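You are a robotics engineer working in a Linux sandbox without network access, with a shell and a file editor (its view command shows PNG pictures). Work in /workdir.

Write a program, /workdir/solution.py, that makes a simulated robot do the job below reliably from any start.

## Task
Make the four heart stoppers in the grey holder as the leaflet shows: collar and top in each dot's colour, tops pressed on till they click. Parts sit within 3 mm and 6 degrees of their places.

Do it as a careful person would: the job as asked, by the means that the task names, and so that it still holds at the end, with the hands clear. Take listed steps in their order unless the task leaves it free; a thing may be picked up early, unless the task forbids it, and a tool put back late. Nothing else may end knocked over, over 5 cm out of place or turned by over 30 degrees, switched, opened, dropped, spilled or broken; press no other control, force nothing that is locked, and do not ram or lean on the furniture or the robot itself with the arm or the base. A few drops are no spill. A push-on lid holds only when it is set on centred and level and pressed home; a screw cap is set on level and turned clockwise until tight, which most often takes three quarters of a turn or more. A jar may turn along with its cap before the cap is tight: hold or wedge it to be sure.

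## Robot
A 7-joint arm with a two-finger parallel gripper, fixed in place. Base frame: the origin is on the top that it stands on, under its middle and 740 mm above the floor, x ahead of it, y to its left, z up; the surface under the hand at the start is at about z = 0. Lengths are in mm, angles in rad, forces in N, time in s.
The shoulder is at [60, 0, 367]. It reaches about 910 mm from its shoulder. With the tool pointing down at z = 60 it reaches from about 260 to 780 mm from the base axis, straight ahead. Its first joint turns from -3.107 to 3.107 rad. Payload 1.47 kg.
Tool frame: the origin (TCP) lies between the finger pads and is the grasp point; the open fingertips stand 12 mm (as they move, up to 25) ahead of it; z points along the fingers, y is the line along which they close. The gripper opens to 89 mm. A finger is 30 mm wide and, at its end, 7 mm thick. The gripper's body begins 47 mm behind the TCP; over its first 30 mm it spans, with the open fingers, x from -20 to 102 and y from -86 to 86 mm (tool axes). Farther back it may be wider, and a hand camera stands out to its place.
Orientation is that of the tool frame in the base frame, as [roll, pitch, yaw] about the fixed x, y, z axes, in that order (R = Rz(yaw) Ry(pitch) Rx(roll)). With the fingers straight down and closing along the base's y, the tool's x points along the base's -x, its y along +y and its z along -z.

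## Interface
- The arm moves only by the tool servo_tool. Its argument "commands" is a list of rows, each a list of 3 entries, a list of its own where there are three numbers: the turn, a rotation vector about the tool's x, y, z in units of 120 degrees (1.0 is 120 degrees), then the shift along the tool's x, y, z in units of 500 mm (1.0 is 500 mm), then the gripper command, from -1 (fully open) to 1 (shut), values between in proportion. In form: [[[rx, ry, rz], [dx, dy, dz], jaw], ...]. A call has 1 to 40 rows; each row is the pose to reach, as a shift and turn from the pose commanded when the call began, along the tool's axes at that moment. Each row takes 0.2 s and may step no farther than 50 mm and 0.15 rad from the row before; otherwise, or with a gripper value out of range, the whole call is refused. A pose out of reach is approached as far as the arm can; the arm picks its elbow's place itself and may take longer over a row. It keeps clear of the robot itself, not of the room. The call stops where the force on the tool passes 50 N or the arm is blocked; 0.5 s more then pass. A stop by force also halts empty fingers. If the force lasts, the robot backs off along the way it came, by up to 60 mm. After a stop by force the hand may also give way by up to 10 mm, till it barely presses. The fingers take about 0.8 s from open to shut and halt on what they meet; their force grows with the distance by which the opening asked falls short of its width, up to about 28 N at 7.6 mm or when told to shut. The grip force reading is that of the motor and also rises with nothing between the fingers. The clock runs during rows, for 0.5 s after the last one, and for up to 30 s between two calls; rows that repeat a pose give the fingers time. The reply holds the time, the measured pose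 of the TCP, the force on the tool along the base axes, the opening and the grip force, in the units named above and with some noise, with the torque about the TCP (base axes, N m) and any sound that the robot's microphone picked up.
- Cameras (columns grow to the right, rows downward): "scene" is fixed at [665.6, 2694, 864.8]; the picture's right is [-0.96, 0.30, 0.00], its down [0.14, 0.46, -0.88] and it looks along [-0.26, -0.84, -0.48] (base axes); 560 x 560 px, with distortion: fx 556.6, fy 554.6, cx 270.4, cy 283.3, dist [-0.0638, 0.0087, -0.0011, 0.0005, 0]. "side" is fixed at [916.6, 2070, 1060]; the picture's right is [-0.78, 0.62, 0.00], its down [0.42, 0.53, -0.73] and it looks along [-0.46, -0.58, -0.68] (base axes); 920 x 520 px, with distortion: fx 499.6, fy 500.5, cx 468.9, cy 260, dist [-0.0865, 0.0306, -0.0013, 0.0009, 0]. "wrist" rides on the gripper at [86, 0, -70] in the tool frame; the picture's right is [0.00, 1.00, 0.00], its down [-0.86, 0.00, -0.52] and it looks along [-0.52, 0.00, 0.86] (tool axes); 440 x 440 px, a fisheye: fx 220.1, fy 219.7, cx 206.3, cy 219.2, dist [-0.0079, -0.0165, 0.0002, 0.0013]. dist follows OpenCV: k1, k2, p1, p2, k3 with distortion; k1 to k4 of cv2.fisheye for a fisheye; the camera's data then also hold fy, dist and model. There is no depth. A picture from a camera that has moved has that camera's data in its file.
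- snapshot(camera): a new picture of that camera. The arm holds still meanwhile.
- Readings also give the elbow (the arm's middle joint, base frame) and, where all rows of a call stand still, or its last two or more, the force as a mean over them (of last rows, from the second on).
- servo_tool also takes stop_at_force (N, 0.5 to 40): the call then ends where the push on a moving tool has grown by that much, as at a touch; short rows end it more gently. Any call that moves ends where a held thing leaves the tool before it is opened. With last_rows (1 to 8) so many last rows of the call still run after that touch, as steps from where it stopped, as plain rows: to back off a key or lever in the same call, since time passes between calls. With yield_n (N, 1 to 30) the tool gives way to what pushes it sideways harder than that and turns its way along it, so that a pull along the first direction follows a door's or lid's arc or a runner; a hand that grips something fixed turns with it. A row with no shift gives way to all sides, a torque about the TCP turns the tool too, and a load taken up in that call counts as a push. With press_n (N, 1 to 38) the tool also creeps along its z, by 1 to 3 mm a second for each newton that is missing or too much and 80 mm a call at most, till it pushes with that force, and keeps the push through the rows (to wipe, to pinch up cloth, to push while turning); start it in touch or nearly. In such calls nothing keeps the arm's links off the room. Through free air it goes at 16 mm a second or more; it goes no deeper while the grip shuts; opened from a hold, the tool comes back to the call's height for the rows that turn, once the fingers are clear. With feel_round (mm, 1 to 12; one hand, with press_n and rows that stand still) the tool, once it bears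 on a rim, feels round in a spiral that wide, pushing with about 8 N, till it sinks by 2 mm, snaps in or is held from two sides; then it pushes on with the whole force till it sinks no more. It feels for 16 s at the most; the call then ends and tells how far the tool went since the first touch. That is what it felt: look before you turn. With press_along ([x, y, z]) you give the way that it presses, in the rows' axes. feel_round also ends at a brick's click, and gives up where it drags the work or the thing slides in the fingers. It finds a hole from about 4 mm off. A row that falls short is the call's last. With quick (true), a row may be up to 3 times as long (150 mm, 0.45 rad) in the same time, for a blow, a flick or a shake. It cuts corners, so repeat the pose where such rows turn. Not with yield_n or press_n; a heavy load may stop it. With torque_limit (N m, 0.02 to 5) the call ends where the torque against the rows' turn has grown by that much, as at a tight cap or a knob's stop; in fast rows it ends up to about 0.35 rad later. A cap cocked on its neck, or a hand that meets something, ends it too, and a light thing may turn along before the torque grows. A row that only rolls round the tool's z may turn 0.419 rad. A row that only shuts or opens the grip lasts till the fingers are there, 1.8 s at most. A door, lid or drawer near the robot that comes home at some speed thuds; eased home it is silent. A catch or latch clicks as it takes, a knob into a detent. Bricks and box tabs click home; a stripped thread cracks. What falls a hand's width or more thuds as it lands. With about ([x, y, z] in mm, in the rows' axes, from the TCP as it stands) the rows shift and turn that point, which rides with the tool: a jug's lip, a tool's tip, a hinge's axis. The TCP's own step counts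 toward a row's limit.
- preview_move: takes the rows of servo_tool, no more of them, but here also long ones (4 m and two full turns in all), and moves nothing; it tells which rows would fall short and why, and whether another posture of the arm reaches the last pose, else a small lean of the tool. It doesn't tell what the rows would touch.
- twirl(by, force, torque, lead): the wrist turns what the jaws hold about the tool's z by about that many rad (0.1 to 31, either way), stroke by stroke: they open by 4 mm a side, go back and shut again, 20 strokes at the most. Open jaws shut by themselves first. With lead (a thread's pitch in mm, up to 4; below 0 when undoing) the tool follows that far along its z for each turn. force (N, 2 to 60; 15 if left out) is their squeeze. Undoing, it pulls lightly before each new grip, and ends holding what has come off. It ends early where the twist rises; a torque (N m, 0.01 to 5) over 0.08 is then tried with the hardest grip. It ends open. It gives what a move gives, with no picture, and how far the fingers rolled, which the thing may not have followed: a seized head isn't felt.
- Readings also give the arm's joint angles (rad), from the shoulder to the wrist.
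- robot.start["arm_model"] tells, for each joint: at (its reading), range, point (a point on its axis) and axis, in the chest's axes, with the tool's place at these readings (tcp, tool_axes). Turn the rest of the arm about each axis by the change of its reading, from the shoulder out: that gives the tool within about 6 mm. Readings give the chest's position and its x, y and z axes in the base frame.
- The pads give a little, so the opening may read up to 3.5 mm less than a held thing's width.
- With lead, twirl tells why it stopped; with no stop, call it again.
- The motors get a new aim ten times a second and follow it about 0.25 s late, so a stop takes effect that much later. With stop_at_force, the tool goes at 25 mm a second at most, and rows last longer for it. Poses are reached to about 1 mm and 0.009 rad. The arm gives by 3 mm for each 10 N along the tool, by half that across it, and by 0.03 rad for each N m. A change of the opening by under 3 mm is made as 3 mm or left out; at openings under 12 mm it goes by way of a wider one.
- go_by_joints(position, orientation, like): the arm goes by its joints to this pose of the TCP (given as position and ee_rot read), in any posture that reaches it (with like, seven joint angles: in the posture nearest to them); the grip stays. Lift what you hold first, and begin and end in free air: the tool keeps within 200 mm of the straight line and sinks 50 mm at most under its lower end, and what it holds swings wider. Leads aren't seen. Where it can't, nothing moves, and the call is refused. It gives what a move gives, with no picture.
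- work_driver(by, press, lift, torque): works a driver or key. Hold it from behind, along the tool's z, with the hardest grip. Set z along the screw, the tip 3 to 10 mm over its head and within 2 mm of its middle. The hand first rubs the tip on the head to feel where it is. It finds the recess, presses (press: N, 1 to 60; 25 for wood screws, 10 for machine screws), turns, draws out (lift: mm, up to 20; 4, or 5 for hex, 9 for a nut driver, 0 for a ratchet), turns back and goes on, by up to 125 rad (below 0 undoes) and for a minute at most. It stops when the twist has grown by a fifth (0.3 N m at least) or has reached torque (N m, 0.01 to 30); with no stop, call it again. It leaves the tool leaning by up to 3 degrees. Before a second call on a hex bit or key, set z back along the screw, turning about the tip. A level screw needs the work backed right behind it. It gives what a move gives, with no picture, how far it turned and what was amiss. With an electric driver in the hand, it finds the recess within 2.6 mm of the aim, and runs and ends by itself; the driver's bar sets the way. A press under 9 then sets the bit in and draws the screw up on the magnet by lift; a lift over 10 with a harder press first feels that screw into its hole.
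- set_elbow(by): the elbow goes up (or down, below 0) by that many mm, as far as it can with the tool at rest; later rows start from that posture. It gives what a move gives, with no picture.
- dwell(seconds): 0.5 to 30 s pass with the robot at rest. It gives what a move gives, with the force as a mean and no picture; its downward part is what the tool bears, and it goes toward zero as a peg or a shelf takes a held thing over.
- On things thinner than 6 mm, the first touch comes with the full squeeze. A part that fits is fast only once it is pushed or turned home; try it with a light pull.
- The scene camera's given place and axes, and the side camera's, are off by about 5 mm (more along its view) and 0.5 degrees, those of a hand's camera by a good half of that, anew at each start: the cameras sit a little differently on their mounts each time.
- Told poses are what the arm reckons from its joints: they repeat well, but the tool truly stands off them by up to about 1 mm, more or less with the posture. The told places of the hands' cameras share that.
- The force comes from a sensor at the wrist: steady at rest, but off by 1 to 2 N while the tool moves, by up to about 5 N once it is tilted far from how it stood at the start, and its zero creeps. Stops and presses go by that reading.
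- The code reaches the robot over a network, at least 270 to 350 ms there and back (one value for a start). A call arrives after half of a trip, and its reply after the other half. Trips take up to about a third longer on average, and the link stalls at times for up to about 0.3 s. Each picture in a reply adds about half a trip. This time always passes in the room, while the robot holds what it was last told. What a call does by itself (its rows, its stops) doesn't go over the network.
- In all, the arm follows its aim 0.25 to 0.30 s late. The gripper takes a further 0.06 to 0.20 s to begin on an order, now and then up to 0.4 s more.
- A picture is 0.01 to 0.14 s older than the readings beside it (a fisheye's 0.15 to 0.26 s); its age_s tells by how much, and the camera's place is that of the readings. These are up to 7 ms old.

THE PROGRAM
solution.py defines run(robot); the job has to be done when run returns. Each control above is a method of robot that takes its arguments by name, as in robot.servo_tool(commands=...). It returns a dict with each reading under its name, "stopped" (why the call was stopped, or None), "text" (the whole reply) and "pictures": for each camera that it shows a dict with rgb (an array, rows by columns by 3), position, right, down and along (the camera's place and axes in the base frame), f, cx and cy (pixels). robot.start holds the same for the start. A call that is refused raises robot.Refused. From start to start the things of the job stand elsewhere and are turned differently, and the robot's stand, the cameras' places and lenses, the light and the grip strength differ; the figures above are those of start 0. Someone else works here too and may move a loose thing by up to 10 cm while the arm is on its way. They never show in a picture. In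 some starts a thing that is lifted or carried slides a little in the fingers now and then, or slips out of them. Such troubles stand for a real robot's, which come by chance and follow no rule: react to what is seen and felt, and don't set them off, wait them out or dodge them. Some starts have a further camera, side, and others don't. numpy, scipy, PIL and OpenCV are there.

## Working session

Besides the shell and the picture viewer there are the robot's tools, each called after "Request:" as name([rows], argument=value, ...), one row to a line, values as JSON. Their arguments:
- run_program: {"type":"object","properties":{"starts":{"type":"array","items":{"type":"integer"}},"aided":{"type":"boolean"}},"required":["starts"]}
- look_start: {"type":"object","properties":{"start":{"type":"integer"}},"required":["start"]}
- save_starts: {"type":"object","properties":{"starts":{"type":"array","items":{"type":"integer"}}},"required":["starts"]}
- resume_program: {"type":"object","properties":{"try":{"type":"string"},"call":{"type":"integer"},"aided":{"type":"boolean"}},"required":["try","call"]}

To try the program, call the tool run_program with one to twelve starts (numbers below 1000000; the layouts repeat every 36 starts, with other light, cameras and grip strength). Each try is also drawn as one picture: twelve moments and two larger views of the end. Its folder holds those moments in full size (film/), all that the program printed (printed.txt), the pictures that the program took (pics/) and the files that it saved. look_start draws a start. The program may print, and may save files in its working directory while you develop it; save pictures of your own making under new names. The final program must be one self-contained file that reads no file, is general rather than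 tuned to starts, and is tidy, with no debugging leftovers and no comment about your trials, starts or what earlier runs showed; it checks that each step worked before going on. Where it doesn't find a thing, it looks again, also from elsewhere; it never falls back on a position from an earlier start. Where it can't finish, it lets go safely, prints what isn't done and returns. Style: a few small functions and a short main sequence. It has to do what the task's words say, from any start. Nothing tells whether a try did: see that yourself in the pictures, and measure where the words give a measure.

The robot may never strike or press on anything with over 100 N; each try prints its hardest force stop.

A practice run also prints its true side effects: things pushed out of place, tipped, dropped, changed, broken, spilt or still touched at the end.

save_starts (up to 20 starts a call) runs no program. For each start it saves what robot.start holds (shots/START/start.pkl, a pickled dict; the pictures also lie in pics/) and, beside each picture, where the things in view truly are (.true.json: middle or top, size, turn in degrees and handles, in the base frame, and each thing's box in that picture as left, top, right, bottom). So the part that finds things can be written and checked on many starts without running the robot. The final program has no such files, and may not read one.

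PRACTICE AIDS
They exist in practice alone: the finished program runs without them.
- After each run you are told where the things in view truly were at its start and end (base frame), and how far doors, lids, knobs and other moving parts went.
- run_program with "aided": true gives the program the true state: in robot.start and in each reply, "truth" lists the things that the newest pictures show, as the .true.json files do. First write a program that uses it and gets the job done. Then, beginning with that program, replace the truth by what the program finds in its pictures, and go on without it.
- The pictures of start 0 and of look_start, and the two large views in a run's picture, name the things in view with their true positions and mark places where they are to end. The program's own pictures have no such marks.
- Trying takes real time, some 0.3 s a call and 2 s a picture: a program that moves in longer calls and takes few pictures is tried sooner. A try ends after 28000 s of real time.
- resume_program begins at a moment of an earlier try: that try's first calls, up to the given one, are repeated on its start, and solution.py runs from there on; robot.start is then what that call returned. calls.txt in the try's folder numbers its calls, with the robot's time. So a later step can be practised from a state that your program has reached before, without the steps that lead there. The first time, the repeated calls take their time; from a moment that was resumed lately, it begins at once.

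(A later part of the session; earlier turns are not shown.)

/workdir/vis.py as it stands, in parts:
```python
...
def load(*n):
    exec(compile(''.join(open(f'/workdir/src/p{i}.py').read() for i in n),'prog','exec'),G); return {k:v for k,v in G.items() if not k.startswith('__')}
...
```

```bash
cd /workdir; cat > slide.py <<'E'
import sys,pickle,numpy as np
from numpy.linalg import inv,norm
np.set_printoptions(precision=1,suppress=True,linewidth=200)
NAME={'stopper':'steel stopper'}
for run in sys.argv[1:]:
    M=pickle.load(open(run+'/meta.pkl','rb')); prev=None
    print('==',run)
    for m in M:
        if m['load'] is None: prev=None; continue
        k,c,pose,slot=m['things'][m['load']]
        name={'top':f'{c} heart top','collar':f'{c} collar'}.get(k,'steel stopper')
        os=[o for o in m['truth'] if o['name']==name]
        if not os: continue
        o=min(os,key=lambda o:norm(np.array(o['centre'])-m['tool'][:3,3]))
        h={'stopper':36,'collar':6,'top':24.5}[k]
        loc=(inv(m['tool'])@np.r_[o['centre'],1])[:3]
        est=(inv(m['tool'])@pose@[0,0,h,1])[:3]
        lean=np.degrees(np.arccos(np.clip(pose[2,2],-1,1)))
        if prev is None: prev=est; print(' pick',name,'gap',m['gap'],'tooltilt %.0f'%np.degrees(np.arccos(-m['tool'][2,2])),'expected',est)
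        d=loc-prev
        print('   p%d'%m['n'],'true-expected (tool)',d,'tilt',o['tilt'],'est lean %.0f'%lean,'  <<<' if norm(d)>2.5 else '')
E
python slide.py runs/020_start14 runs/020_start15 | cut -c1-150 | head -150
```

```text
== runs/020_start14
 pick steel stopper gap 25.5 tooltilt 0 expected [-0.1  0.  27.2]
   p20 true-expected (tool) [-0.2 -0.5  0.8] tilt 0 est lean 0 
   p21 true-expected (tool) [ 0.4  0.1 -0. ] tilt 1 est lean 0 
   p22 true-expected (tool) [-0.1 -0.5  0.6] tilt 1 est lean 0 
 pick steel stopper gap 25.5 tooltilt 0 expected [-0. -0. 27.]
   p26 true-expected (tool) [ 0.4 -0.2  0.7] tilt 0 est lean 0 
   p27 true-expected (tool) [ 0.5 -0.6  0.2] tilt 1 est lean 0 
   p28 true-expected (tool) [ 0.4 -0.3  0.1] tilt 1 est lean 0 
 pick steel stopper gap 25.5 tooltilt 10 expected [ 3.3 -0.  25.8]
   p32 true-expected (tool) [ 0.2 -0.7  0.2] tilt 1 est lean 0 
   p33 true-expected (tool) [ 0.6 -0.9  0.6] tilt 2 est lean 0 
   p34 true-expected (tool) [ 0.1  0.2 -0. ] tilt 0 est lean 0 
 pick steel stopper gap 25.5 tooltilt 10 expected [ 2.9  0.  26. ]
   p38 true-expected (tool) [ 0.4 -0.3  0. ] tilt 1 est lean 0 
   p39 true-expected (tool) [-0.6 -0.   0.3] tilt 1 est lean 0 
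   p40 true-expected (tool) [0.5 0.4 0.1] tilt 0 est lean 0 
 pick teal heart top gap 47.6 tooltilt 43 expected [ 1.2  0.  24.6]
   p46 true-expected (tool) [-0.5  0.4 -0.4] tilt 93 est lean 93 
   p47 true-expected (tool) [-0.1 -0.  -0.2] tilt 6 est lean 0 
 pick purple heart top gap 48.1 tooltilt 12 expected [-7.8  0.1 19.1]
   p53 true-expected (tool) [-0.5  0.1 -0.2] tilt 93 est lean 92 
   p54 true-expected (tool) [ 0.5  0.2 -0.2] tilt 1 est lean 0 
 pick red heart top gap 47.6 tooltilt 43 expected [ 2.4 -0.2 27.7]
   p60 true-expected (tool) [ 0.9  1.  -0.4] tilt 93 est lean 93 
   p61 true-expected (tool) [ 1.4  0.1 -0.1] tilt 85 est lean 93 
 pick red heart top gap 20.3 tooltilt 52 expected [-3.6  0.  24.2]
   p67 true-expected (tool) [-31.6   5.1  36. ] tilt 93 est lean 91   <<<
 pick yellow heart top gap 47.6 tooltilt 18 expected [14.1 -0.  15.1]
   p86 true-expected (tool) [ 0.  -0.2 -0.4] tilt 93 est lean 92 
   p87 true-expected (tool) [ 0.3  0.4 -1. ] tilt 95 est lean 93 
 pick yellow heart top gap 47.6 tooltilt 35 expected [-1.6 -0.1 24. ]
   p107 true-expected (tool) [11.3  0.1 11.4] tilt 74 est lean 95   <<<
   p108 true-expected (tool) [11.2 -0.  11. ] tilt 75 est lean 94   <<<
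   p109 true-expected (tool) [12.  -0.4 12.3] tilt 5 est lean 0   <<<
   p110 true-expected (tool) [11.1 -0.3 12. ] tilt 6 est lean 0   <<<
 pick yellow heart top gap 48.1 tooltilt 24 expected [-4.2  0.  21.9]
   p129 true-expected (tool) [ 0.3 -0.2  0.1] tilt 93 est lean 94 
   p130 true-expected (tool) [-0.6 -0.3  0.3] tilt 3 est lean 0 
 pick red heart top gap 47.6 tooltilt 23 expected [-4.6  0.  22.2]
   p136 true-expected (tool) [-0.3 -0.7 -0.2] tilt 93 est lean 93 
   p137 true-expected (tool) [-0.9 -0.1 -0.6] tilt 95 est lean 95 
   p138 true-expected (tool) [0.5 0.7 0. ] tilt 1 est lean 0 
 pick red collar gap 29.6 tooltilt 10 expected [ 3.2  0.  22. ]
   p156 true-expected (tool) [-0.5 -0.2 -0.5] tilt 0 est lean 0 
   p157 true-expected (tool) [ 0.1 -0.1  0.1] tilt 3 est lean 0 
   p158 true-expected (tool) [ 0.  -0.5 -0.1] tilt 2 est lean 0 
 pick yellow collar gap 29.6 tooltilt 10 expected [ 2.8  0.  21.8]
   p162 true-expected (tool) [-0.   0.3  0.3] tilt 0 est lean 0 
   p163 true-expected (tool) [ 0.2 -0.1 -0.3] tilt 3 est lean 0 
   p164 true-expected (tool) [ 0.1  0.5 -0.2] tilt 1 est lean 0 
 pick teal collar gap 29.9 tooltilt 20 expected [ 5.4  0.1 23.4]
   p168 true-expected (tool) [ 0.7 -0.2 -0.2] tilt 0 est lean 0 
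   p169 true-expected (tool) [ 0.9 -0.6 -0.4] tilt 3 est lean 0 
   p170 true-expected (tool) [ 0.5 -0.4 -0.4] tilt 2 est lean 0 
 pick purple collar gap 29.1 tooltilt 10 expected [ 2.8 -0.  22.2]
   p174 true-expected (tool) [-0.4  0.2  0.6] tilt 0 est lean 0 
   p175 true-expected (tool) [-0.4  0.   0.3] tilt 2 est lean 0 
   p176 true-expected (tool) [0.4 0.1 0.3] tilt 2 est lean 0 
 pick yellow heart top gap 17.9 tooltilt 10 expected [-2.5 -0.  22.7]
   p180 true-expected (tool) [ 1.6  0.3 -0.5] tilt 0 est lean 0 
   p181 true-expected (tool) [0.2 0.5 0.4] tilt 3 est lean 0 
   p182 true-expected (tool) [ 1.  -0.2 -0.1] tilt 7 est lean 0 
 pick purple heart top gap 17.9 tooltilt 10 expected [ 3.2  0.1 23.6]
   p186 true-expected (tool) [ 0.6  0.4 -0.5] tilt 0 est lean 0 
   p187 true-expected (tool) [1.1 0.7 4.7] tilt 8 est lean 0   <<<
   p188 true-expected (tool) [ 1.3 -0.1  5.2] tilt 4 est lean 0   <<<
   p189 true-expected (tool) [2.3 0.2 4.9] tilt 4 est lean 0   <<<
   p190 true-expected (tool) [ 2.  -0.9  4.6] tilt 4 est lean 0   <<<
 pick purple heart top gap 17.9 tooltilt 10 expected [ 3.  0. 23.]
   p208 true-expected (tool) [ 0.3  0.1 -0.7] tilt 0 est lean 0 
   p209 true-expected (tool) [ 0.3 -0.2 -0.9] tilt 0 est lean 0 
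   p210 true-expected (tool) [ 0.3 -0.  -0.7] tilt 0 est lean 0 
 pick red heart top gap 17.9 tooltilt 0 expected [-0.1 -0.1 20.7]
   p214 true-expected (tool) [ 2.2 -0.2 -1.7] tilt 0 est lean 0   <<<
   p215 true-expected (tool) [ 3.  -0.8 -0.9] tilt 8 est lean 0   <<<
   p216 true-expected (tool) [ 1.9  0.3 -1.6] tilt 8 est lean 0   <<<
 pick teal heart top gap 17.9 tooltilt 0 expected [-0.   0.1 21.2]
   p220 true-expected (tool) [ 3.   0.4 -3.2] tilt 0 est lean 0   <<<
   p221 true-expected (tool) [ 2.2  0.4 -2.9] tilt 3 est lean 0   <<<
   p222 true-expected (tool) [ 2.1 -0.6 -2.8] tilt 4 est lean 0   <<<
== runs/020_start15
 pick steel stopper gap 25.7 tooltilt 10 expected [-2.8  0.  25.6]
   p43 true-expected (tool) [-0.3  0.5  0. ] tilt 0 est lean 0 
   p44 true-expected (tool) [0.  0.6 0.1] tilt 0 est lean 0 
   p45 true-expected (tool) [-0.2  0.4  0.3] tilt 1 est lean 0 
 pick steel stopper gap 25.7 tooltilt 0 expected [-0.4 -0.1 23.3]
   p49 true-expected (tool) [0.4 0.8 0.5] tilt 0 est lean 0 
   p50 true-expected (tool) [0.9 0.4 0.4] tilt 0 est lean 0 
   p51 true-expected (tool) [ 0.3  0.1 -0. ] tilt 0 est lean 0 
 pick steel stopper gap 25.7 tooltilt 40 expected [13.1  0.1 25. ]
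   p55 true-expected (tool) [ 0.2 -0.6  0.5] tilt 0 est lean 0 
   p56 true-expected (tool) [ 1.8 -0.4  1.3] tilt 7 est lean 0 
   p57 true-expected (tool) [ 1.  -0.   1.4] tilt 2 est lean 0 
 pick steel stopper gap 25.7 tooltilt 3 expected [-2.5  0.  20. ]
   p81 true-expected (tool) [-0.3 -0.2  0.1] tilt 76 est lean 77 
   p82 true-expected (tool) [-0.4 -0.4  1. ] tilt 76 est lean 74 
   p83 true-expected (tool) [ 0.2 -0.2 -0.2] tilt 79 est lean 77 
 pick steel stopper gap 25.7 tooltilt 3 expected [-3.7  0.  16.9]
   p105 true-expected (tool) [1.  0.1 0.6] tilt 77 est lean 77 
   p106 true-expected (tool) [ 1.8 -0.2  0.1] tilt 78 est lean 77 
 pick steel stopper gap 25.7 tooltilt 3 expected [-3.5  0.  16.6]
   p110 true-expected (tool) [ 0.8  0.1 -0.1] tilt 77 est lean 77 
   p111 true-expected (tool) [ 1.1 -0.3  0.8] tilt 79 est lean 77 
 pick steel stopper gap 25.7 tooltilt 3 expected [-3.   0.  16.2]
   p115 true-expected (tool) [ 1.   0.4 -0.3] tilt 77 est lean 77 
   p116 true-expected (tool) [ 1.1  0.1 -0.1] tilt 78 est lean 77 
 pick steel stopper gap 25.7 tooltilt 3 expected [-3.5  0.  16.2]
   p120 true-expected (tool) [ 1.  -0.7  0.4] tilt 77 est lean 77 
   p121 true-expected (tool) [ 1.2 -0.5 -0.2] tilt 78 est lean 77 
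 pick steel stopper gap 25.7 tooltilt 3 expected [-3.4 -0.  16.7]
   p125 true-expected (tool) [ 0.5 -0.3  0.2] tilt 77 est lean 77 
   p126 true-expected (tool) [1.1 0.3 0.2] tilt 79 est lean 77 
 pick steel stopper gap 25.7 tooltilt 3 expected [-3.1  0.  16.2]
   p130 true-expected (tool) [0.7 0.  0.7] tilt 77 est lean 77 
   p131 true-expected (tool) [0.8 0.  0.1] tilt 78 est lean 77 
 pick steel stopper gap 25.7 tooltilt 3 expected [-3.6 -0.  16.7]
   p135 true-expected (tool) [ 1.9 -0.1 -0.1] tilt 77 est lean 77 
   p136 true-expected (tool) [ 1.4 -0.1  0.5] tilt 79 est lean 77 
 pick steel stopper gap 25.7 tooltilt 3 expected [-3.2  0.  16.2]
   p140 true-expected (tool) [-0.2 -0.3 -0.2] tilt 77 est lean 77 
   p141 true-expected (tool) [0.8 0.1 0.4] tilt 78 est lean 77 
 pick steel stopper gap 25.7 tooltilt 3 expected [-3.5 -0.  16. ]
   p145 true-expected (tool) [0.8 0.2 0.5] tilt 77 est lean 77 
   p146 true-expected (tool) [ 1.3 -0.1 -0.2] tilt 79 est lean 77 
 pick steel stopper gap 25.7 tooltilt 3 expected [-3.2 -0.  16.1]
   p150 true-expected (tool) [ 1.5  0.1 -0.1] tilt 77 est lean 77 
   p151 true-expected (tool) [1.3 0.3 0.4] tilt 79 est lean 77 
 pick steel stopper gap 25.7 tooltilt 3 expected [-2.9  0.  16.3]
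   p155 true-expected (tool) [0.9 0.3 0. ] tilt 77 est lean 77 
   p156 true-expected (tool) [ 0.3 -0.2  0.3] tilt 79 est lean 77 
 pick steel stopper gap 25.7 tooltilt 3 expected [-3.4 -0.  15.8]
   p160 true-expected (tool) [0.4 0.1 0.2] tilt 77 est lean 77 
   p161 true-expected (tool) [ 0.  -0.2  0.2] tilt 79 est lean 77 
 pick steel stopper gap 25.7 tooltilt 3 expected [-3.5 -0.  16.4]
   p165 true-expected (tool) [ 0.6 -0.4  0.8] tilt 77 est lean 77 
   p166 true-expected (tool) [1.8 0.3 0.3] tilt 79 est lean 77 
 pick steel stopper gap 25.7 tooltilt 3 expected [-2.8 -0.  16.5]
   p170 true-expected (tool) [-0.7  0.2 -0.2] tilt 77 est lean 77 
   p171 true-expected (tool) [-0.4 -0.5  0.1] tilt 78 est lean 77 
 pick steel stopper gap 25.7 tooltilt 3 expected [-3.2  0.  16.3]
   p175 true-expected (tool) [0.4 0.4 0.5] tilt 77 est lean 77 
   p176 true-expected (tool) [ 1.1 -0.3 -0.3] tilt 79 est lean 77 
 pick steel stopper gap 25.7 tooltilt 3 expected [-3.1  0.  16.5]
   p180 true-expected (tool) [ 0.7 -0.1 -0.4] tilt 77 est lean 77 
   p181 true-expected (tool) [ 1.2 -0.5  0.2] tilt 79 est lean 77 
 pick steel stopper gap 25.7 tooltilt 3 expected [-3.3 -0.  16.4]
   p185 true-expected (tool) [ 1.  -0.  -0.3] tilt 77 est lean 77 
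   p186 true-expected (tool) [ 0.4 -0.   0.3] tilt 78 est lean 77 
 pick steel stopper gap 25.7 tooltilt 3 expected [-3.1 -0.  16.6]
```

```bash
cd /workdir; grep -v "poured block\|find collar\|find top\|sits\|find block\|find board" runs/020_start15/log.txt | cut -c1-260 | head -100
```

```text
[0s p0] SURVEY stopper
[30s p10]   find holder None ['[300.4 341.4  20. ] l0 0.53']
[30s p10]   find leaflet None ['[486.7 354.5   0. ] l0 0.37']
[55s p14]   refit holder [302.5 337.8  20. ] lean 0 sure 0.63/6390 ERR [ 0.5 -0.2  0. ] tilt 0 dyaw -0 by [-0.1  0.   0. ]
[69s p18]   find stopper None ['[152.5 527.6  36. ] l0 0.68', '[367.1 691.7  36. ] l0 0.56', '[384.  458.4  36. ] l0 0.51', '[530.  605.2  36. ] l0 0.48']
[69s p18] survey done: spots 175 clutter [[328, 896], [224, 896], [240, -800], [308, -620], [-232, 896], [520, -800], [-168, 836], [-136, 196]] mount [0.1 1.9 3. ] ('red', 'yellow', 'teal', 'purple')
[69s p18] PICK stopper [152.5 527.6  41. ] cost 1.6 width 26/44 tilt 0 [ 1.4  0.5  0.   2.  -0.   0.7  1.7]
[103s p19]   refit stopper [152.2 527.9  36. ] lean 0 sure 0.57/217 ERR [0.2 0.9 0. ] tilt 0 dyaw 70 by [-0.3  0.3  0. ]
[107s p20]   refit stopper [152.1 527.4  36. ] lean 0 sure 0.65/289 ERR [0.1 0.4 0. ] tilt 0 dyaw 70 by [-0.1 -0.5  0. ]
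[116s p20]     servo_tool call 51 [152.3, 527.1, 127.7] F [0.1, 0.0, 0.4] gap 0.0 stopped in row 8: the held thing left the tool; the commanded pose is  []
[116s p20] SETBACK the stopper left the fingers
[116s p20] SURVEY stopper
[135s p26]   find holder None ['[302.5 337.5  20. ] l0 0.53']
[135s p26]   find leaflet None ['[487.8 350.8   0. ] l0 0.37']
[157s p30]   refit holder [302.5 337.7  20. ] lean 0 sure 0.62/6317 ERR [ 0.5 -0.3  0. ] tilt 0 dyaw -0 by [0.  0.2 0. ]
[260s p40]   find stopper None ['[367.3 691.9  36. ] l0 0.54', '[384.2 458.4  36. ] l0 0.49', '[529.7 604.4  36. ] l0 0.47']
[260s p40] survey done: spots 178 clutter [[332, 896], [224, 896], [-104, 856], [-188, 832], [-124, 704], [-300, 316], [-124, 208]] mount [0.1 1.9 3. ] ('red', 'yellow', 'teal', 'purple')
[260s p40] PICK stopper [367.3 691.9  41. ] cost 2.6 width 26/44 tilt 10 [ 1.2  1.1 -0.   0.9 -0.   1.   0.1]
[284s p41]   refit stopper [367. 691.  36.] lean 0 sure 0.65/194 ERR [-0.  0.  0.] tilt 0 dyaw -52 by [-0.3 -0.9  0. ]
[288s p42]   refit stopper [366.7 691.1  36. ] lean 0 sure 0.57/261 ERR [-0.3  0.1  0. ] tilt 0 dyaw -52 by [-0.3  0.1  0. ]
[298s p42]   gap 25.7
[298s p43]   load stopper [359.7 679.5 131.1] lean 0 sure 0.73/651 ERR [-0.3  0.5  0.1] tilt 0 dyaw -52 by [ 0. -0.  0.] [-0.  -0.4 -0. ]
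[303s p43] PUT IN 0 [312.3 430.4   8. ] tool tilt 10
[303s p44]   load stopper [312.6 430.3 139.2] lean 1 sure 0.83/651 ERR [0.6 0.3 0.2] tilt 0 dyaw -52 by [ 0.3  0.  -0. ] [ 0.   1.3 -0. ]
[303s p44]   refit holder [302.6 337.7  20. ] lean 0 sure 0.63/1388 ERR [ 0.6 -0.3  0. ] tilt 0 dyaw -0 by [ 0.1 -0.   0. ]
[306s p45]   load stopper [311.9 430.5 114.2] lean 1 sure 0.83/651 ERR [-0.1  0.5  0.2] tilt 1 dyaw -52 by [-0.9 -0.   0. ] [ 0.   0.2 -0. ]
[306s p45]   refit holder [302.3 337.8  20. ] lean 0 sure 0.64/1380 ERR [ 0.3 -0.2  0. ] tilt 0 dyaw -0 by [-0.3  0.1  0. ]
[317s p45]   threaded -0.2 [0.3 0.1]
[321s p46] PICK stopper [384.2 458.4  41. ] cost 1.7 width 26/44 tilt 0 [ 1.   0.5 -0.   1.9  0.   0.8  0.9]
[328s p47]   refit stopper [384.1 459.1  36. ] lean 0 sure 0.51/217 ERR [0.1 0.1 0. ] tilt 0 dyaw -42 by [-0.1  0.7  0. ]
[331s p48]   refit stopper [383.9 458.7  36. ] lean 0 sure 0.68/294 ERR [-0.1 -0.3  0. ] tilt 0 dyaw -42 by [-0.2 -0.4  0. ]
[331s p48]   refit yellow collar [299.8 539.9   6. ] lean 0 sure 0.09/29 ERR [-0.2 -0.1  0. ] tilt 0 dyaw -57 by [-0.3 -0.4  0. ]
[331s p48]   refit purple top [217.  375.   10.2] lean 91 sure 0.02/2 ERR [-5.   8.   0.2] tilt 93 dyaw -23 by [-5.5  7.9  0. ]
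[342s p48]   gap 25.7
[342s p49]   load stopper [384.1 458.8 131.5] lean 0 sure 0.85/920 ERR [0.1 0.8 0.5] tilt 0 dyaw -42 by [ 0.5  0.  -0. ] [ 0.  -0.2  0. ]
[344s p49] PUT IN 1 [309.6 368.5   8. ] tool tilt 0
[344s p50]   load stopper [309.9 368.5 139.4] lean 0 sure 0.91/920 ERR [-0.1  0.5  0.4] tilt 0 dyaw -43 by [ 0.6 -0.  -0. ] [ 0.  -0.1  0. ]
[344s p50]   refit holder [302.7 337.9  20. ] lean 0 sure 0.59/1278 ERR [ 0.7 -0.1  0. ] tilt 0 dyaw -0 by [0.4 0.1 0. ]
[347s p51]   load stopper [309.5 368.4 114. ] lean 1 sure 0.82/920 ERR [ 0.5  0.4 -0. ] tilt 0 dyaw -43 by [-0.2  0.   0. ] [ 0.  -0.4 -0. ]
[347s p51]   refit holder [302.7 337.8  20. ] lean 0 sure 0.56/1340 ERR [ 0.7 -0.2  0. ] tilt 0 dyaw -0 by [-0.1 -0.1  0. ]
[358s p51]   threaded 0.3 [-0.1  0.4]
[363s p52] PICK stopper [529.7 604.4  41. ] cost 6.0 width 26/44 tilt 40 [ 1.1  1.   0.   1.2 -0.9  0.8 -1.4]
[371s p53]   refit stopper [530.  605.6  36. ] lean 0 sure 0.52/257 ERR [-0.   0.6  0. ] tilt 0 dyaw -10 by [0.2 1.2 0. ]
[374s p54]   refit stopper [530.  605.5  36. ] lean 0 sure 0.48/333 ERR [-0.   0.5  0. ] tilt 0 dyaw -10 by [-0.  -0.1  0. ]
[386s p54]   gap 25.7
[386s p55]   load stopper [480.  605.6 129.6] lean 8 sure 0.76/493 ERR [-2.   0.6 -0.4] tilt 0 dyaw -10 by [ 1.5 -0.   0. ] [-0.   7.7 -0. ]
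[390s p55] PUT IN 3 [305.  244.7   8. ] tool tilt 48
[390s p56]   load stopper [305.3 245.3 138.2] lean 5 sure 0.72/493 ERR [1.3 1.3 0.2] tilt 7 dyaw -10 by [ 1.2  0.  -0. ] [ 0.  -5.4  0. ]
[390s p56]   refit holder [303. 338.  20.] lean 0 sure 0.63/1001 ERR [1. 0. 0.] tilt 0 dyaw -0 by [0.3 0.2 0. ]
[393s p57]   load stopper [304.6 243.8 114.6] lean 7 sure 0.75/493 ERR [0.6 0.8 0.6] tilt 2 dyaw -9 by [-1. -0. -0.] [ 0.  -6.8  0. ]
[393s p57]   refit holder [303.  338.1  20. ] lean 0 sure 0.62/1065 ERR [1.  0.1 0. ] tilt 0 dyaw -0 by [-0.   0.1  0. ]
[404s p57]     servo_tool call 154 [306.6, 247.5, 74.6] F [-0.4, 1.3, 0.5] gap 25.7 stopped in row 37: t []
[404s p57]   threaded 1.7 [-0.1  0. ]
[409s p58] SETBACK none of the parts needed next can be found and gripped
[409s p58] SURVEY stopper
[427s p64]   find holder None ['[302.5 337.7  20. ] l0 0.46']
[427s p64]   find leaflet None ['[487.9 351.2   0. ] l0 0.36']
[448s p68]   refit holder [302.4 337.8  20. ] lean 0 sure 0.52/5635 ERR [ 0.4 -0.2  0. ] tilt 0 dyaw -0 by [-0.1  0.1  0. ]
[553s p78]   find stopper None ['[142.3 503.   13.3] l77 0.43']
[553s p78] survey done: spots 174 clutter [[332, 896], [224, 896], [-128, 772], [-108, 860], [-132, 636], [-300, 316], [-132, 208], [-224, 896]] mount [0.1 1.9 3. ] ('red', 'yellow', 'teal', 'purple')
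[553s p78] PICK stopper [140.8 498.4  14.5] cost 10.8 width 26/44 tilt 3 [ 1.1  0.5  0.3  2.  -0.2  0.7 -2.9]
[580s p79]   refit stopper [142.5 503.5  13.3] lean 77 sure 0.48/254 ERR [0.5 0.5 0.3] tilt 77 dyaw 15 by [0.2 0.6 0. ]
[580s p79]   refit teal collar [282.3 587.5   6. ] lean 0 sure 0.06/24 ERR [ 7.3 -6.5  0. ] tilt 0 dyaw 8 by [ 7.  -7.1  0. ]
[584s p80]   refit stopper [142.4 503.4  13.3] lean 77 sure 0.59/315 ERR [0.4 0.4 0.3] tilt 77 dyaw 14 by [-0.3 -0.1  0. ]
[594s p80]   gap 25.7
[594s p81]   load stopper [143.7 506.7 108. ] lean 75 sure 0.71/1044 ERR [-0.3 -0.3 -0. ] tilt 76 dyaw 14 by [ 0. -0.  0.] [0.  2.2 0. ]
[596s p81] REFUSED go_by_joints it found no way there; nothing moved {'position': [273.9386475397126, 320.9242782217385, 166.2461067255843], 'orientation': [-2.987610256140392, -1.1475156740200476, -0.8826300584062889], 'like': [1.618533968101356, 0.5433042306
[596s p81] SETBACK a move was refused (it found no way there; nothing moved)
[596s p82]   load stopper [149.5 503.  121.8] lean 74 sure 0.71/1044 ERR [-0.5 -0.   0.8] tilt 76 dyaw 14 by [-0.2 -0.   0. ] [-0. -0. -0.]
[599s p82] SET DOWN [187.9 576.    4.8] lean 77 tool tilt 1
[599s p83]   load stopper [152.1 576.2 107.7] lean 78 sure 0.79/1044 ERR [ 0.1  0.2 -0.3] tilt 79 dyaw 12 by [ 0.3 -0.   0. ] [-0.  -0.4  0. ]
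[599s p83]   refit teal collar [275. 596.   6.] lean 0 sure 0.22/7 ERR [0. 2. 0.] tilt 0 dyaw 8 by [-0.3  1.4  0. ]
[609s p83]     servo_tool call 221 [150.5, 576.8, 33.4] F [0.2, 0.5, 0.1] gap 25.7 stopped in row 17: t []
[614s p84]   refit stopper [152.9 577.2  12.9] lean 77 sure 0.45/255 ERR [-0.1  0.2 -0.1] tilt 77 dyaw 13 by [0.3 0.5 0. ]
[614s p84] SURVEY stopper
[630s p90]   find holder None ['[302.2 337.6  20. ] l0 0.41']
[630s p90]   find leaflet None ['[487.8 350.6   0. ] l0 0.35']
[653s p94]   refit holder [302.6 337.8  20. ] lean 0 sure 0.52/5634 ERR [ 0.6 -0.2  0. ] tilt 0 dyaw -0 by [0.5 0.2 0. ]
[729s p102]   find stopper None ['[153.6 577.5  13.3] l77 0.51']
[729s p102] survey done: spots 165 clutter [[332, 896], [232, 896], [-232, 896], [-116, 832], [-128, 192], [-212, 156], [-300, 336], [-300, 148]] mount [0.1 1.9 3. ] ('red', 'yellow', 'teal', 'purple')
[729s p102] PICK stopper [148.8 577.5  14.5] cost 14.7 width 26/44 tilt 3 [ 1.4  0.7 -0.   1.7  0.1  0.8 -1.8]
[750s p103]   refit stopper [152.6 577.3  13.3] lean 77 sure 0.50/258 ERR [-0.4  0.3  0.3] tilt 77 dyaw 13 by [-1.  -0.2  0. ]
[753s p104]   refit stopper [154.  577.   13.3] lean 77 sure 0.48/318 ERR [1.  0.  0.3] tilt 77 dyaw 13 by [ 1.4 -0.3  0. ]
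[763s p104]   gap 25.7
[763s p105]   load stopper [157.2 576.9 108.4] lean 75 sure 0.65/873 ERR [ 0.2 -0.1  0.4] tilt 77 dyaw 13 by [0.8 0.  0. ] [-0.   1.9 -0. ]
[765s p105] SET DOWN [123.9 608.    4.8] lean 77 tool tilt 1
[765s p106]   load stopper [ 88.5 608.2 107.9] lean 77 sure 0.83/873 ERR [ 0.5  0.2 -0.1] tilt 78 dyaw 12 by [ 0.5 -0.  -0. ] [0.  0.2 0. ]
[774s p106]     servo_tool call 278 [86.2, 608.0, 30.3] F [0.0, 0.7, -0.2] gap 25.7 stopped in row 16: t []
[779s p107]   refit stopper [ 88.5 608.   12.9] lean 77 sure 0.47/259 ERR [-0.5 -0.  -0.1] tilt 77 dyaw 13 by [ 0.2 -0.2  0. ]
[779s p107] PICK stopper [ 83.7 608.   14. ] cost 14.4 width 26/44 tilt 3 [ 1.5  0.7 -0.   1.6  0.1  0.8 -1.7]
[784s p108]   refit stopper [ 88.9 608.   12.9] lean 77 sure 0.49/258 ERR [-0.1 -0.  -0.1] tilt 77 dyaw 13 by [ 0.3 -0.   0. ]
[788s p109]   refit stopper [ 90.1 607.9  12.9] lean 77 sure 0.51/318 ERR [ 1.1 -0.1 -0.1] tilt 77 dyaw 13 by [ 1.2 -0.   0. ]
[798s p109]   gap 25.7
[798s p110]   load stopper [ 93.7 607.9 107.7] lean 75 sure 0.84/873 ERR [ 0.7 -0.1 -0.3] tilt 77 dyaw 14 by [ 0.1 -0.  -0. ] [-0.   2.5 -0. ]
[800s p110] SET DOWN [123.9 608.    4.8] lean 77 tool tilt 0
[800s p111]   load stopper [ 88.4 608.3 108.6] lean 77 sure 0.83/873 ERR [0.4 0.3 0.6] tilt 79 dyaw 11 by [ 0.6 -0.   0. ] [0.  0.1 0. ]
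[800s p111]   refit yellow collar [288.2 556.6   6. ] lean 0 sure 0.06/10 ERR [-11.8  16.6   0. ] tilt 0 dyaw -57 by [-11.8  16.    0. ]
[809s p111]     servo_tool call 294 [85.7, 608.5, 29.8] F [0.2, 0.5, -0.3] gap 25.7 stopped in row 16: t []
[814s p112]   refit stopper [ 88.1 608.3  12.9] lean 77 sure 0.44/260 ERR [-0.9  0.3 -0.1] tilt 77 dyaw 13 by [-0.2 -0.1  0. ]
[814s p112] PICK stopper [ 83.2 608.3  14. ] cost 14.4 width 26/44 tilt 3 [ 1.5  0.7 -0.   1.6  0.1  0.8 -1.7]
```

```bash
cd /workdir; grep -v "poured block\|find collar\|sits\|find block\|find board\|find holder\|find leaflet\|refit holder" runs/020_start16/log.txt | cut -c1-330 | sed -n '45,140p'
```

```text
[273s p43] PICK red top [273.8   8.8  22.5] cost 10.8 width 49/67 tilt 25 [-0.1  0.   0.1  2.6  0.   0.9 -2.2]
[282s p44]   refit red top [273.9   9.1  22.5] lean 108 sure 0.97/260 ERR [-1.1  1.1 -0.5] tilt 109 dyaw 0 by [0.1 0.2 0. ]
[285s p45]   refit red top [274.3   9.1  22.5] lean 108 sure 1.04/322 ERR [-0.7  1.1 -0.5] tilt 109 dyaw 0 by [0.4 0.  0. ]
[296s p45]   gap 49.1
[296s p46]   load red top [308.4   4.3 117. ] lean 109 sure 1.03/601 ERR [-0.6  0.3 -1. ] tilt 108 dyaw -1 by [-0.8  0.   0. ] [-0.   1.8  0.6]
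[301s p46] SET DOWN [ 66.7 430.7  11.3] lean 93 tool tilt 12
[301s p47]   load red top [ 84.2 447.9 105.5] lean 93 sure 0.78/601 ERR [ 0.2 -0.1 -0.5] tilt 92 dyaw -1 by [ 0. -0. -0.] [ 0.  -0.1  0.8]
[301s p47]   refit red collar [196.  306.1   6. ] lean 0 sure 0.18/13 ERR [-6.  -9.9  0. ] tilt 0 dyaw 26 by [ -6.2 -10.6   0. ]
[311s p47]     servo_tool call 130 [83.1, 450.7, 27.5] F [-0.4, -0.8, 0.2] gap 49.1 stopped in row 17: t []
[316s p48]   refit red top [ 83.4 449.2  10. ] lean 93 sure 1.01/283 ERR [-0.6  0.2  0. ] tilt 93 dyaw 0 by [-0.7  0.9  0. ]
[323s p50]   study yellow top [183.4 305.1  18.4] lean 115 sure 0.95/962 ERR [-0.6  0.1 -0.6] tilt 115 dyaw -1
[323s p50] PICK yellow top [183.4 305.1  18.4] cost 10.6 width 48/66 tilt 16 [ 1.2  0.1 -0.2  2.6  0.3  0.7  0.4]
[336s p51]   refit yellow top [183.1 305.   18.4] lean 115 sure 0.96/333 ERR [-0.9 -0.  -0.6] tilt 115 dyaw 1 by [-0.3 -0.2  0. ]
[340s p52]   refit yellow top [183.  304.7  18.4] lean 115 sure 0.98/413 ERR [-1.  -0.3 -0.6] tilt 115 dyaw 1 by [-0.1 -0.2  0. ]
[351s p52]   gap 47.6
[351s p53]   load yellow top [203.8 311.7 113.8] lean 115 sure 0.98/962 ERR [-0.2 -0.3 -0.2] tilt 115 dyaw 2 by [-0.3  0.  -0. ] [ 0.   0.2 -1.6]
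[354s p53] SET DOWN [204.5 512.   11.3] lean 93 tool tilt 37
[354s p54]   load yellow top [180.1 512.5 104.5] lean 93 sure 1.09/962 ERR [-0.9  0.5  0.5] tilt 93 dyaw 0 by [0. 0. 0.] [ 0.  -0.2  2.4]
[363s p54]     servo_tool call 150 [174.1, 512.0, 29.8] F [-0.6, -0.8, 0.1] gap 47.6 stopped in row 16: t []
[368s p55]   refit yellow top [180.9 512.2  10. ] lean 93 sure 0.93/402 ERR [-0.1  0.2  0. ] tilt 93 dyaw -0 by [0.9 0.2 0. ]
[378s p57]   study purple top [322.9  77.2  15.6] lean 76 sure 0.77/644 ERR [-0.1  0.2 -0.4] tilt 77 dyaw -1
[378s p57] PICK purple top [322.9  77.2  15.6] cost 4.7 width 48/66 tilt 35 [ 0.6  0.2  0.1  2.5 -0.6  1.  -1.2]
[385s p58]   refit purple top [322.9  77.6  15.6] lean 76 sure 0.70/245 ERR [-0.1  0.6 -0.4] tilt 77 dyaw -1 by [-0.   0.4  0. ]
[389s p59]   refit purple top [323.3  76.7  15.6] lean 76 sure 0.68/299 ERR [ 0.3 -0.3 -0.4] tilt 77 dyaw -0 by [ 0.4 -0.9  0. ]
[400s p59]   gap 47.6
[400s p60]   load purple top [321.3 122.8 110.2] lean 77 sure 0.68/644 ERR [ 0.3 -0.2 -0.8] tilt 77 dyaw -1 by [ 0.3 -0.  -0. ] [ 0.  -0.6  0.5]
[407s p60] SET DOWN [500.   0.   0.] lean 0 tool tilt 51
[407s p61]   load purple top [500.3  -0.3 117.4] lean 1 sure 0.65/644 ERR [ 0.3 -0.3 -1.6] tilt 1 dyaw 0 by [-2.1  0.  -0. ] [ 0.  -0.7  1.4]
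[417s p61]     servo_tool call 173 [499.8, -22.6, 39.2] F [-0.6, -0.5, -0.1] gap 47.6 stopped in row 19: t []
[422s p62]   refit purple top [500.2  -0.5  24.5] lean 0 sure 0.48/209 ERR [-0.8 -0.5 -0.5] tilt 0 dyaw 1 by [0.2 0.2 0. ]
[431s p64]   study teal top [343.6  -3.9   9.9] lean 93 sure 0.81/599 ERR [-0.4  1.1 -0.1] tilt 93 dyaw 1
[431s p64] PICK teal top [343.6  -3.9   9.9] cost 4.6 width 48/66 tilt 33 [-0.2  0.4 -0.   2.2  0.2  1.1  0.2]
[443s p65]   refit teal top [343.   -4.    9.9] lean 93 sure 0.76/262 ERR [-1.   1.  -0.1] tilt 93 dyaw 0 by [-0.6 -0.1  0. ]
[447s p66]   refit teal top [342.1  -3.5   9.9] lean 93 sure 0.73/319 ERR [-1.9  1.5 -0.1] tilt 93 dyaw 1 by [-0.9  0.5  0. ]
[458s p66]   gap 48.0
[458s p67]   load teal top [379.4 -22.7 106.1] lean 95 sure 0.69/599 ERR [-3.6  1.3  1.1] tilt 93 dyaw 0 by [-1.9  0.   0. ] [ 0.  -2.   0.5]
[466s p67] SET DOWN [-12. 352.   0.] lean 0 tool tilt 62
[466s p68]   load teal top [-11.6 351.4 120.5] lean 3 sure 0.69/599 ERR [ 0.4  0.4 -2.5] tilt 2 dyaw -1 by [0.9 0.  0. ] [ 0.   2.  -1.7]
[475s p68]     servo_tool call 196 [5.1, 361.4, 36.8] F [0.0, -0.8, 0.8] gap 48.0 stopped in row 19: t []
[480s p69]   refit teal top [-11.3 352.7  24.5] lean 0 sure 0.65/221 ERR [-0.3  1.7 -0.5] tilt 0 dyaw -1 by [0.2 0.9 0. ]
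[488s p71]   study red top [ 83.9 449.8  10.6] lean 92 sure 0.78/601 ERR [-0.1  0.8  0.6] tilt 93 dyaw 1
[488s p71] PICK red top [ 83.9 449.8  10.6] cost 4.0 width 48/66 tilt 22 [ 1.4  0.6 -0.   1.8  0.2  1.1  0.4]
[500s p72]   refit red top [ 83.8 449.2  10.6] lean 92 sure 0.82/262 ERR [-0.2  0.2  0.6] tilt 93 dyaw -0 by [-0.1 -0.7  0. ]
[504s p73]   refit red top [ 83.9 449.3  10.6] lean 92 sure 0.81/323 ERR [-0.1  0.3  0.6] tilt 93 dyaw -0 by [0.  0.2 0. ]
[514s p73]   gap 47.6
[514s p74]   load red top [103.8 470.3 106. ] lean 94 sure 0.80/601 ERR [-0.2  0.3  1. ] tilt 93 dyaw 1 by [-1.5  0.   0. ] [-0.  -1.7 -1.2]
[516s p74] REFUSED go_by_joints it found no way there; nothing moved {'position': [3.673906856269298, 535.276354367441, 135.44581538547018], 'orientation': [-3.066077276091455, -1.2335040751852704, 3.0853242071574276], 'like': [1.1905539976277373, 0.8905559581643866, 0.09730740020812079, 1.6395021536137357, 1.0557242292604965, 1
[516s p74] SETBACK a move was refused (it found no way there; nothing moved)
[516s p75]   load red top [ 90.6 488.3 119.2] lean 93 sure 0.77/601 ERR [-0.4 -0.7  0.2] tilt 92 dyaw 0 by [-0.1 -0.   0. ] [ 0.  -0.5  0.1]
[516s p75] REFUSED go_by_joints it found no way there; nothing moved {'position': [68.52668340000035, 489.67598711807284, 132.51145358376135], 'orientation': [-3.087416237536183, -1.2588976184059912, -2.6788108655514806], 'like': [1.1527589403265073, 1.1721792012127745, 0.09318470496190548, 1.109553913893857, 0.6389479079915725,
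[516s p75] SETBACK a move was refused (it found no way there; nothing moved)
[516s p76]   load red top [ 68.3 430.6  20. ] lean 99 sure 0.07/601 ERR [-22.7 -58.4 -99. ] tilt 92 dyaw -11 by [-19.8  21.6 113.1] [-0.5 -5.8 12.1]
[519s p76] REFUSED go_by_joints it found no way there; nothing moved {'position': [178.67536252915613, 472.3075585967614, 246.491928966631], 'orientation': [2.5065727937919, -1.0489822146082675, -2.5763983478518586], 'like': [0.6815014253293755, 0.5981400544563475, 0.2723450160744175, 1.7689506681018088, 0.8094163034820494, 1.53
[519s p76] SETBACK a move was refused (it found no way there; nothing moved)
[519s p77]   load red top [ 47.5 458.6 137.6] lean 32 sure 0.09/601 ERR [ -30.5  -59.4 -103.4] tilt 82 dyaw -64 by [-24.2   0.    0. ] [-27.8  52.2  51.3]
[522s p77] SET DOWN [180. 416.   0.] lean 0 tool tilt 23
[522s p78]   load red top [175.4 413.1 118.9] lean 23 sure 0.12/601 ERR [ -5.6 -78.9 -98.1] tilt 70 dyaw -71 by [-5.2 -0.   0. ] [-2.8 16.9 18.7]
[539s p79]    TRUTH moved yellow heart top [181.0, 512.0, 10.0] -> [177.0, 508.0, 10.0] 93
[539s p79]   refit red top [173.5 411.1  24.5] lean 0 sure 0.07/155 ERR [-50.5 -94.9   6.5] tilt 73 dyaw 7 by [-6.9 -4.6  0. ]
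[539s p79] SETBACK the red top is no longer where it was
[539s p79] SURVEY collar
[591s p92]   find top red ['[224.4 506.7  17.3] l75 0.95']
[591s p92]   find top yellow ['[176.9 508.9   9.7] l94 0.67']
[591s p92]   find top teal ['[-11.4 351.9  23.7] l0 0.73']
[591s p92]   find top purple ['[499.4   2.   25. ] l0 0.61']
[591s p92] survey done: spots 182 clutter [[420, 896], [328, 824], [228, 844], [-240, 896], [-132, 812], [-124, 664], [-300, 340], [-300, 184]] mount [ 0.5  1.8 -7.4] ('red', 'yellow', 'teal', 'purple')
[628s p94]   study red top [224.3 506.6  17.3] lean 74 sure 0.95/768 ERR [ 0.3  0.6 -0.7] tilt 73 dyaw -1
[628s p94] PICK red top [224.3 506.6  17.3] cost 10.0 width 49/67 tilt 21 [ 1.1  0.6 -0.   1.7  0.4  1.  -0. ]
[638s p95]   refit red top [224.4 506.5  17.3] lean 74 sure 1.03/219 ERR [ 0.4  0.5 -0.7] tilt 73 dyaw -1 by [ 0.1 -0.1  0. ]
[642s p96]   refit red top [223.9 506.5  17.3] lean 74 sure 0.96/323 ERR [-0.1  0.5 -0.7] tilt 73 dyaw -0 by [-0.5 -0.   0. ]
[653s p96]   gap 49.5
[653s p97]   load red top [253.3 506.7 112.1] lean 75 sure 0.82/768 ERR [ 0.3  0.7 -0.9] tilt 73 dyaw 3 by [1. 0. 0.] [  0.1 -10.6   1.4]
[653s p97] SETBACK the red top can be put nowhere as it is held
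[653s p98]   load red top [220.4 502.   18.7] lean 74 sure 0.01/768 ERR [-31.6  -4.  -94.3] tilt 73 dyaw 0 by [-2.2  5.5 99. ] [ 0.4 12.1 -2.3]
[659s p98] SET DOWN [116.  327.5  11.3] lean 93 tool tilt 19
[659s p99]   load red top [109.8 351.6 103.3] lean 99 sure 0.05/768 ERR [ 23.8 -11.4 -96.7] tilt 92 dyaw 19 by [-6.5 -0.  -0. ] [ -0.9  -4.8 -20.9]
[659s p99]   refit teal top [ -3.3 354.6  23.7] lean 0 sure 0.12/157 ERR [ 7.7  3.6 -1.3] tilt 0 dyaw 15 by [8.1 2.7 0. ]
[659s p99] SETBACK the teal top is no longer where it was
[659s p100]   load red top [110.7 351.6 103.6] lean 99 sure 0.04/768 ERR [ 24.7 -11.4 -95.4] tilt 92 dyaw 22 by [ 1. -0. -0.] [-0.1 -4.3 -2.8]
[669s p100] SET DOWN [404.  152.5  11.3] lean 93 tool tilt 28
[669s p101]   load red top [407.6 126.2 103. ] lean 105 sure 0.03/768 ERR [-34.4   9.2 -94. ] tilt 82 dyaw 31 by [-4.7 -0.  -0. ] [ 1.8 26.7 -7.5]
[669s p101]   refit purple top [499.9  -5.3  25. ] lean 0 sure 0.14/36 ERR [-1.1 -5.3  0. ] tilt 0 dyaw 6 by [ 0.5 -7.3  0. ]
[685s p102]   refit red top [398.4 129.8  10. ] lean 93 sure 0.17/206 ERR [  3.4 -37.2   0. ] tilt 93 dyaw -17 by [-4.6  1.7  0. ]
[685s p102] SETBACK the red top is no longer where it was
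[685s p102] SURVEY collar
[738s p115]   find top red ['[394.6 168.9  11. ] l92 1.06']
[738s p115]   find top yellow ['[177.2 509.2   9.9] l93 0.94']
[738s p115]   find top teal ['[-11.6 352.   24.1] l0 0.80']
[738s p115]   find top purple ['[500.    1.2  24.7] l0 0.67']
[738s p115] survey done: spots 179 clutter [[420, 896], [328, 824], [228, 844], [-248, 896], [-176, 828], [-128, 676], [-300, 328], [-300, 188]] mount [ 0.5  1.8 -7.4] ('red', 'yellow', 'teal', 'purple')
[777s p117]   study red top [395.  168.4  10.1] lean 93 sure 1.06/911 ERR [-0.   1.4  0.1] tilt 93 dyaw 0
[777s p117] PICK red top [395.  168.4  10.1] cost 4.8 width 48/66 tilt 33 [ 0.2  0.3 -0.1  2.4  0.8  0.9  0.6]
[792s p118]   refit red top [394.6 168.8  10.1] lean 93 sure 0.91/259 ERR [-0.4  1.8  0.1] tilt 93 dyaw 1 by [-0.4  0.4  0. ]
[796s p119]   refit red top [394.4 168.5  10.1] lean 93 sure 0.90/320 ERR [-0.6  1.5  0.1] tilt 93 dyaw -0 by [-0.2 -0.3  0. ]
[808s p119]   gap 47.6
[808s p120]   load red top [412.3 128.3 105.4] lean 93 sure 0.74/911 ERR [0.3 1.3 0.4] tilt 93 dyaw 1 by [-0.3  0.  -0. ] [-0.  -0.5 -1.8]
```

```bash
cd /workdir; cat > refs.py <<'E'
import sys,pickle,re,ast,glob,numpy as np
np.set_printoptions(precision=2,suppress=True,linewidth=200)
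ok=[]
for run in sorted(glob.glob('runs/0[12]*_start*')):
    try: P=pickle.load(open(run+'/path.pkl','rb'))
    except Exception: continue
    for a,b in zip(P,P[1:]):
        if b[1]=='go_by_joints': ok.append((np.array(a[4]),np.array(b[4]),a[3],b[3]))
    for l in open(run+'/log.txt'):
        if 'REFUSED go_by' in l:
            t=float(l[1:l.index('s')]); k=ast.literal_eval(l[l.index('{'):])
            prev=min(P,key=lambda p:abs(p[2]-t))
            print(run,t,l[l.index('go_by')+12:l.index('{')],'\n   from',np.array(prev[4]),prev[3],'\n   to  ',np.array(k['like']),np.array(k['position']))
D=np.array([b-a for a,b,_,_ in ok]); print(len(D)); 
for j in range(7): print(j,np.sort(abs(D[:,j]))[-8:])
for i in np.argsort(-abs(D[:,6]))[:25]: print(ok[i][0],ok[i][1],ok[i][2],ok[i][3])
E
python refs.py
```

```text
runs/020_start14 737.0  it found no way there; nothing moved  
   from [0.45 0.16 0.01 2.58 1.4  0.57 0.71] [378.2, 233.3, 129.0] 
   to   [ 1.28  0.63  0.09  1.91  0.69  1.38 -2.57] [ -8.29 422.3  144.56]
runs/020_start14 942.0  it found no way there; nothing moved  
   from [ 1.46  0.58 -0.05  1.81  0.53  0.96  0.85] [71.7, 539.3, 142.5] 
   to   [ 1.32  1.17  0.09  1.11  0.76  1.8  -2.48] [-27.36 521.59 131.99]
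runs/020_start15 596.0  it found no way there; nothing moved  
   from [ 1.07  0.47  0.34  2.01 -0.22  0.76 -2.81] [148.8, 501.7, 142.2] 
   to   [ 1.62  0.54 -0.16  2.1  -0.8   1.42  2.76] [273.94 320.92 166.25]
runs/020_start16 516.0  it found no way there; nothing moved  
   from [1.35 0.58 0.07 1.78 0.18 1.09 0.42] [99.8, 498.8, 137.6] 
   to   [ 1.19  0.89  0.1   1.64  1.06  1.43 -2.51] [  3.67 535.28 135.45]
runs/020_start16 516.0  it found no way there; nothing moved  
   from [1.35 0.58 0.07 1.78 0.18 1.09 0.42] [99.8, 498.8, 137.6] 
   to   [ 1.15  1.17  0.09  1.11  0.64  1.91 -2.55] [ 68.53 489.68 132.51]
runs/020_start16 519.0  it found no way there; nothing moved  
   from [1.35 0.34 0.11 1.78 0.16 1.15 0.43] [85.2, 525.1, 262.1] 
   to   [ 0.68  0.6   0.27  1.77  0.81  1.53 -2.74] [178.68 472.31 246.49]
runs/020_start16 810.0  it found no way there; nothing moved  
   from [ 0.31  0.26 -0.04  2.36  0.78  0.94  0.62] [390.6, 201.8, 142.4] 
   to   [ 1.16  0.54  0.04  2.18  1.46  1.03 -2.62] [ 69.23 502.1  132.35]
1022
0 [0.79 0.8  0.81 0.81 0.89 0.92 1.06 1.11]
1 [0.71 0.73 0.75 0.75 0.78 0.84 0.85 0.88]
2 [0.53 0.55 0.58 0.58 0.59 0.61 0.68 0.7 ]
3 [0.84 0.84 0.84 0.85 0.85 0.86 0.86 0.9 ]
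4 [0.84 0.84 0.84 0.85 0.86 0.87 0.88 0.88]
5 [0.67 0.67 0.69 0.71 0.72 0.73 0.79 0.84]
6 [3.96 3.96 3.97 3.97 3.97 3.97 3.98 5.31]
[ 1.64  0.62 -0.07  1.67 -0.22  1.11  2.48] [ 1.1   0.5   0.32  2.01 -0.22  0.73 -2.82] [104.6, 534.3, 154.7] [142.6, 505.4, 128.3]
[ 0.85  0.11  0.01  2.42  0.    0.61 -2.41] [ 0.92  0.51 -0.01  1.58  0.01  1.06  1.57] [333.6, 320.0, 169.6] [426.5, 474.9, 249.6]
[ 0.86  0.11  0.01  2.41  0.    0.62 -2.4 ] [ 0.92  0.5  -0.01  1.58  0.01  1.06  1.56] [333.8, 320.2, 170.7] [426.1, 475.2, 250.2]
[ 0.84  0.11  0.02  2.41 -0.    0.62 -2.41] [ 0.92  0.51 -0.01  1.58  0.01  1.05  1.56] [333.6, 320.7, 170.4] [426.6, 475.4, 249.7]
[ 0.85  0.11  0.02  2.41 -0.    0.62 -2.4 ] [ 0.93  0.51 -0.02  1.58  0.01  1.06  1.56] [333.7, 320.2, 170.4] [426.6, 475.3, 250.1]
[ 0.85  0.11  0.01  2.42 -0.    0.61 -2.4 ] [ 0.94  0.5  -0.03  1.58  0.02  1.06  1.56] [333.3, 319.9, 170.1] [426.8, 475.1, 250.6]
[ 0.84  0.11  0.03  2.41 -0.01  0.62 -2.4 ] [ 0.92  0.5  -0.01  1.58  0.01  1.05  1.56] [333.4, 320.6, 170.4] [426.5, 475.0, 250.4]
[ 0.75  0.11  0.12  2.42 -0.02  0.61 -2.4 ] [ 0.92  0.5  -0.01  1.58  0.01  1.06  1.56] [332.7, 319.5, 170.2] [426.3, 475.5, 250.4]
[ 0.73  0.11  0.13  2.42 -0.02  0.61 -2.4 ] [ 0.92  0.5  -0.01  1.58  0.01  1.06  1.56] [332.3, 319.5, 170.1] [426.4, 475.1, 250.2]
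[ 0.73  0.11  0.13  2.42 -0.02  0.61 -2.39] [ 0.92  0.5  -0.    1.58  0.    1.06  1.57] [333.6, 320.5, 170.4] [426.1, 474.8, 250.2]
[ 0.84  0.16  0.06  2.35 -0.01  0.63 -2.4 ] [ 0.64  0.5  -0.04  1.58  0.02  1.05  1.56] [332.2, 342.7, 169.9] [555.7, 337.7, 250.0]
[ 0.83  0.15  0.07  2.36 -0.01  0.63 -2.4 ] [ 0.64  0.51 -0.05  1.58  0.02  1.05  1.55] [332.1, 342.2, 170.0] [555.9, 338.1, 249.8]
[ 0.79  0.16  0.11  2.35 -0.03  0.64 -2.39] [ 0.62  0.51 -0.03  1.58  0.02  1.05  1.56] [331.2, 346.2, 172.5] [555.8, 338.5, 250.2]
[ 0.76  0.15  0.14  2.35 -0.03  0.64 -2.38] [ 0.62  0.5  -0.02  1.59  0.01  1.05  1.56] [332.2, 342.8, 173.8] [555.1, 338.0, 249.8]
[ 0.75  0.16  0.15  2.35 -0.04  0.63 -2.38] [ 0.62  0.5  -0.03  1.59  0.02  1.06  1.56] [332.4, 342.0, 170.3] [554.7, 335.5, 250.9]
[ 0.79  0.15  0.1   2.35 -0.03  0.63 -2.39] [ 0.63  0.51 -0.04  1.58  0.03  1.06  1.55] [337.5, 341.0, 173.7] [556.1, 337.8, 250.1]
[ 0.8   0.16  0.13  2.32 -0.02  0.66 -2.36] [ 0.62  0.5  -0.03  1.58  0.02  1.05  1.56] [325.1, 358.5, 179.3] [555.1, 338.1, 250.1]
[ 1.56  0.56  0.09  1.94 -0.81  0.92 -0.82] [ 1.57  0.44 -0.09  1.63 -0.19  1.76  2.72] [119.5, 513.5, 124.6] [148.1, 407.8, 281.6]
[ 0.04  0.06  0.11  2.55 -0.59  0.67 -0.92] [ 0.49  0.49 -0.05  2.18 -0.76  1.2   2.59] [427.0, 6.1, 151.0] [436.5, 18.7, 123.5]
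[ 1.2  -0.25  0.04  2.85  0.21  0.87  2.39] [ 1.57 -0.18 -0.04  2.78 -0.02  0.9  -1.07] [105.8, 214.4, 154.5] [70.6, 229.6, 154.5]
[ 1.13  0.24  0.74  2.5  -0.12  0.34 -0.66] [ 0.94 -0.07  0.05  2.47 -0.08  0.85  2.67] [-94.6, 406.2, 142.0] [272.5, 302.7, 209.2]
[ 0.05  0.07  0.16  2.51 -0.26  0.87 -2.47] [-0.27 -0.13 -0.1   2.77  0.5   0.7   0.78] [379.9, 32.6, 150.6] [343.7, -54.4, 150.2]
[ 1.31  0.41  0.02  1.97 -0.02  0.72  1.66] [ 1.4  -0.37  0.    2.4   0.    1.11 -1.57] [190.3, 529.6, 178.4] [121.6, 354.2, 330.6]
[ 0.81  0.8   0.14  1.52  0.44  1.3  -2.39] [0.95 0.64 0.01 1.67 0.31 1.07 0.78] [289.9, 480.1, 131.0] [329.7, 479.9, 150.2]
[-1.86 -0.37 -0.1   2.4  -0.03  1.12 -1.54] [-1.97 -0.38  0.    2.4   0.    1.11  1.57] [-78.1, -331.8, 329.9] [-77.9, -331.9, 330.2]
```

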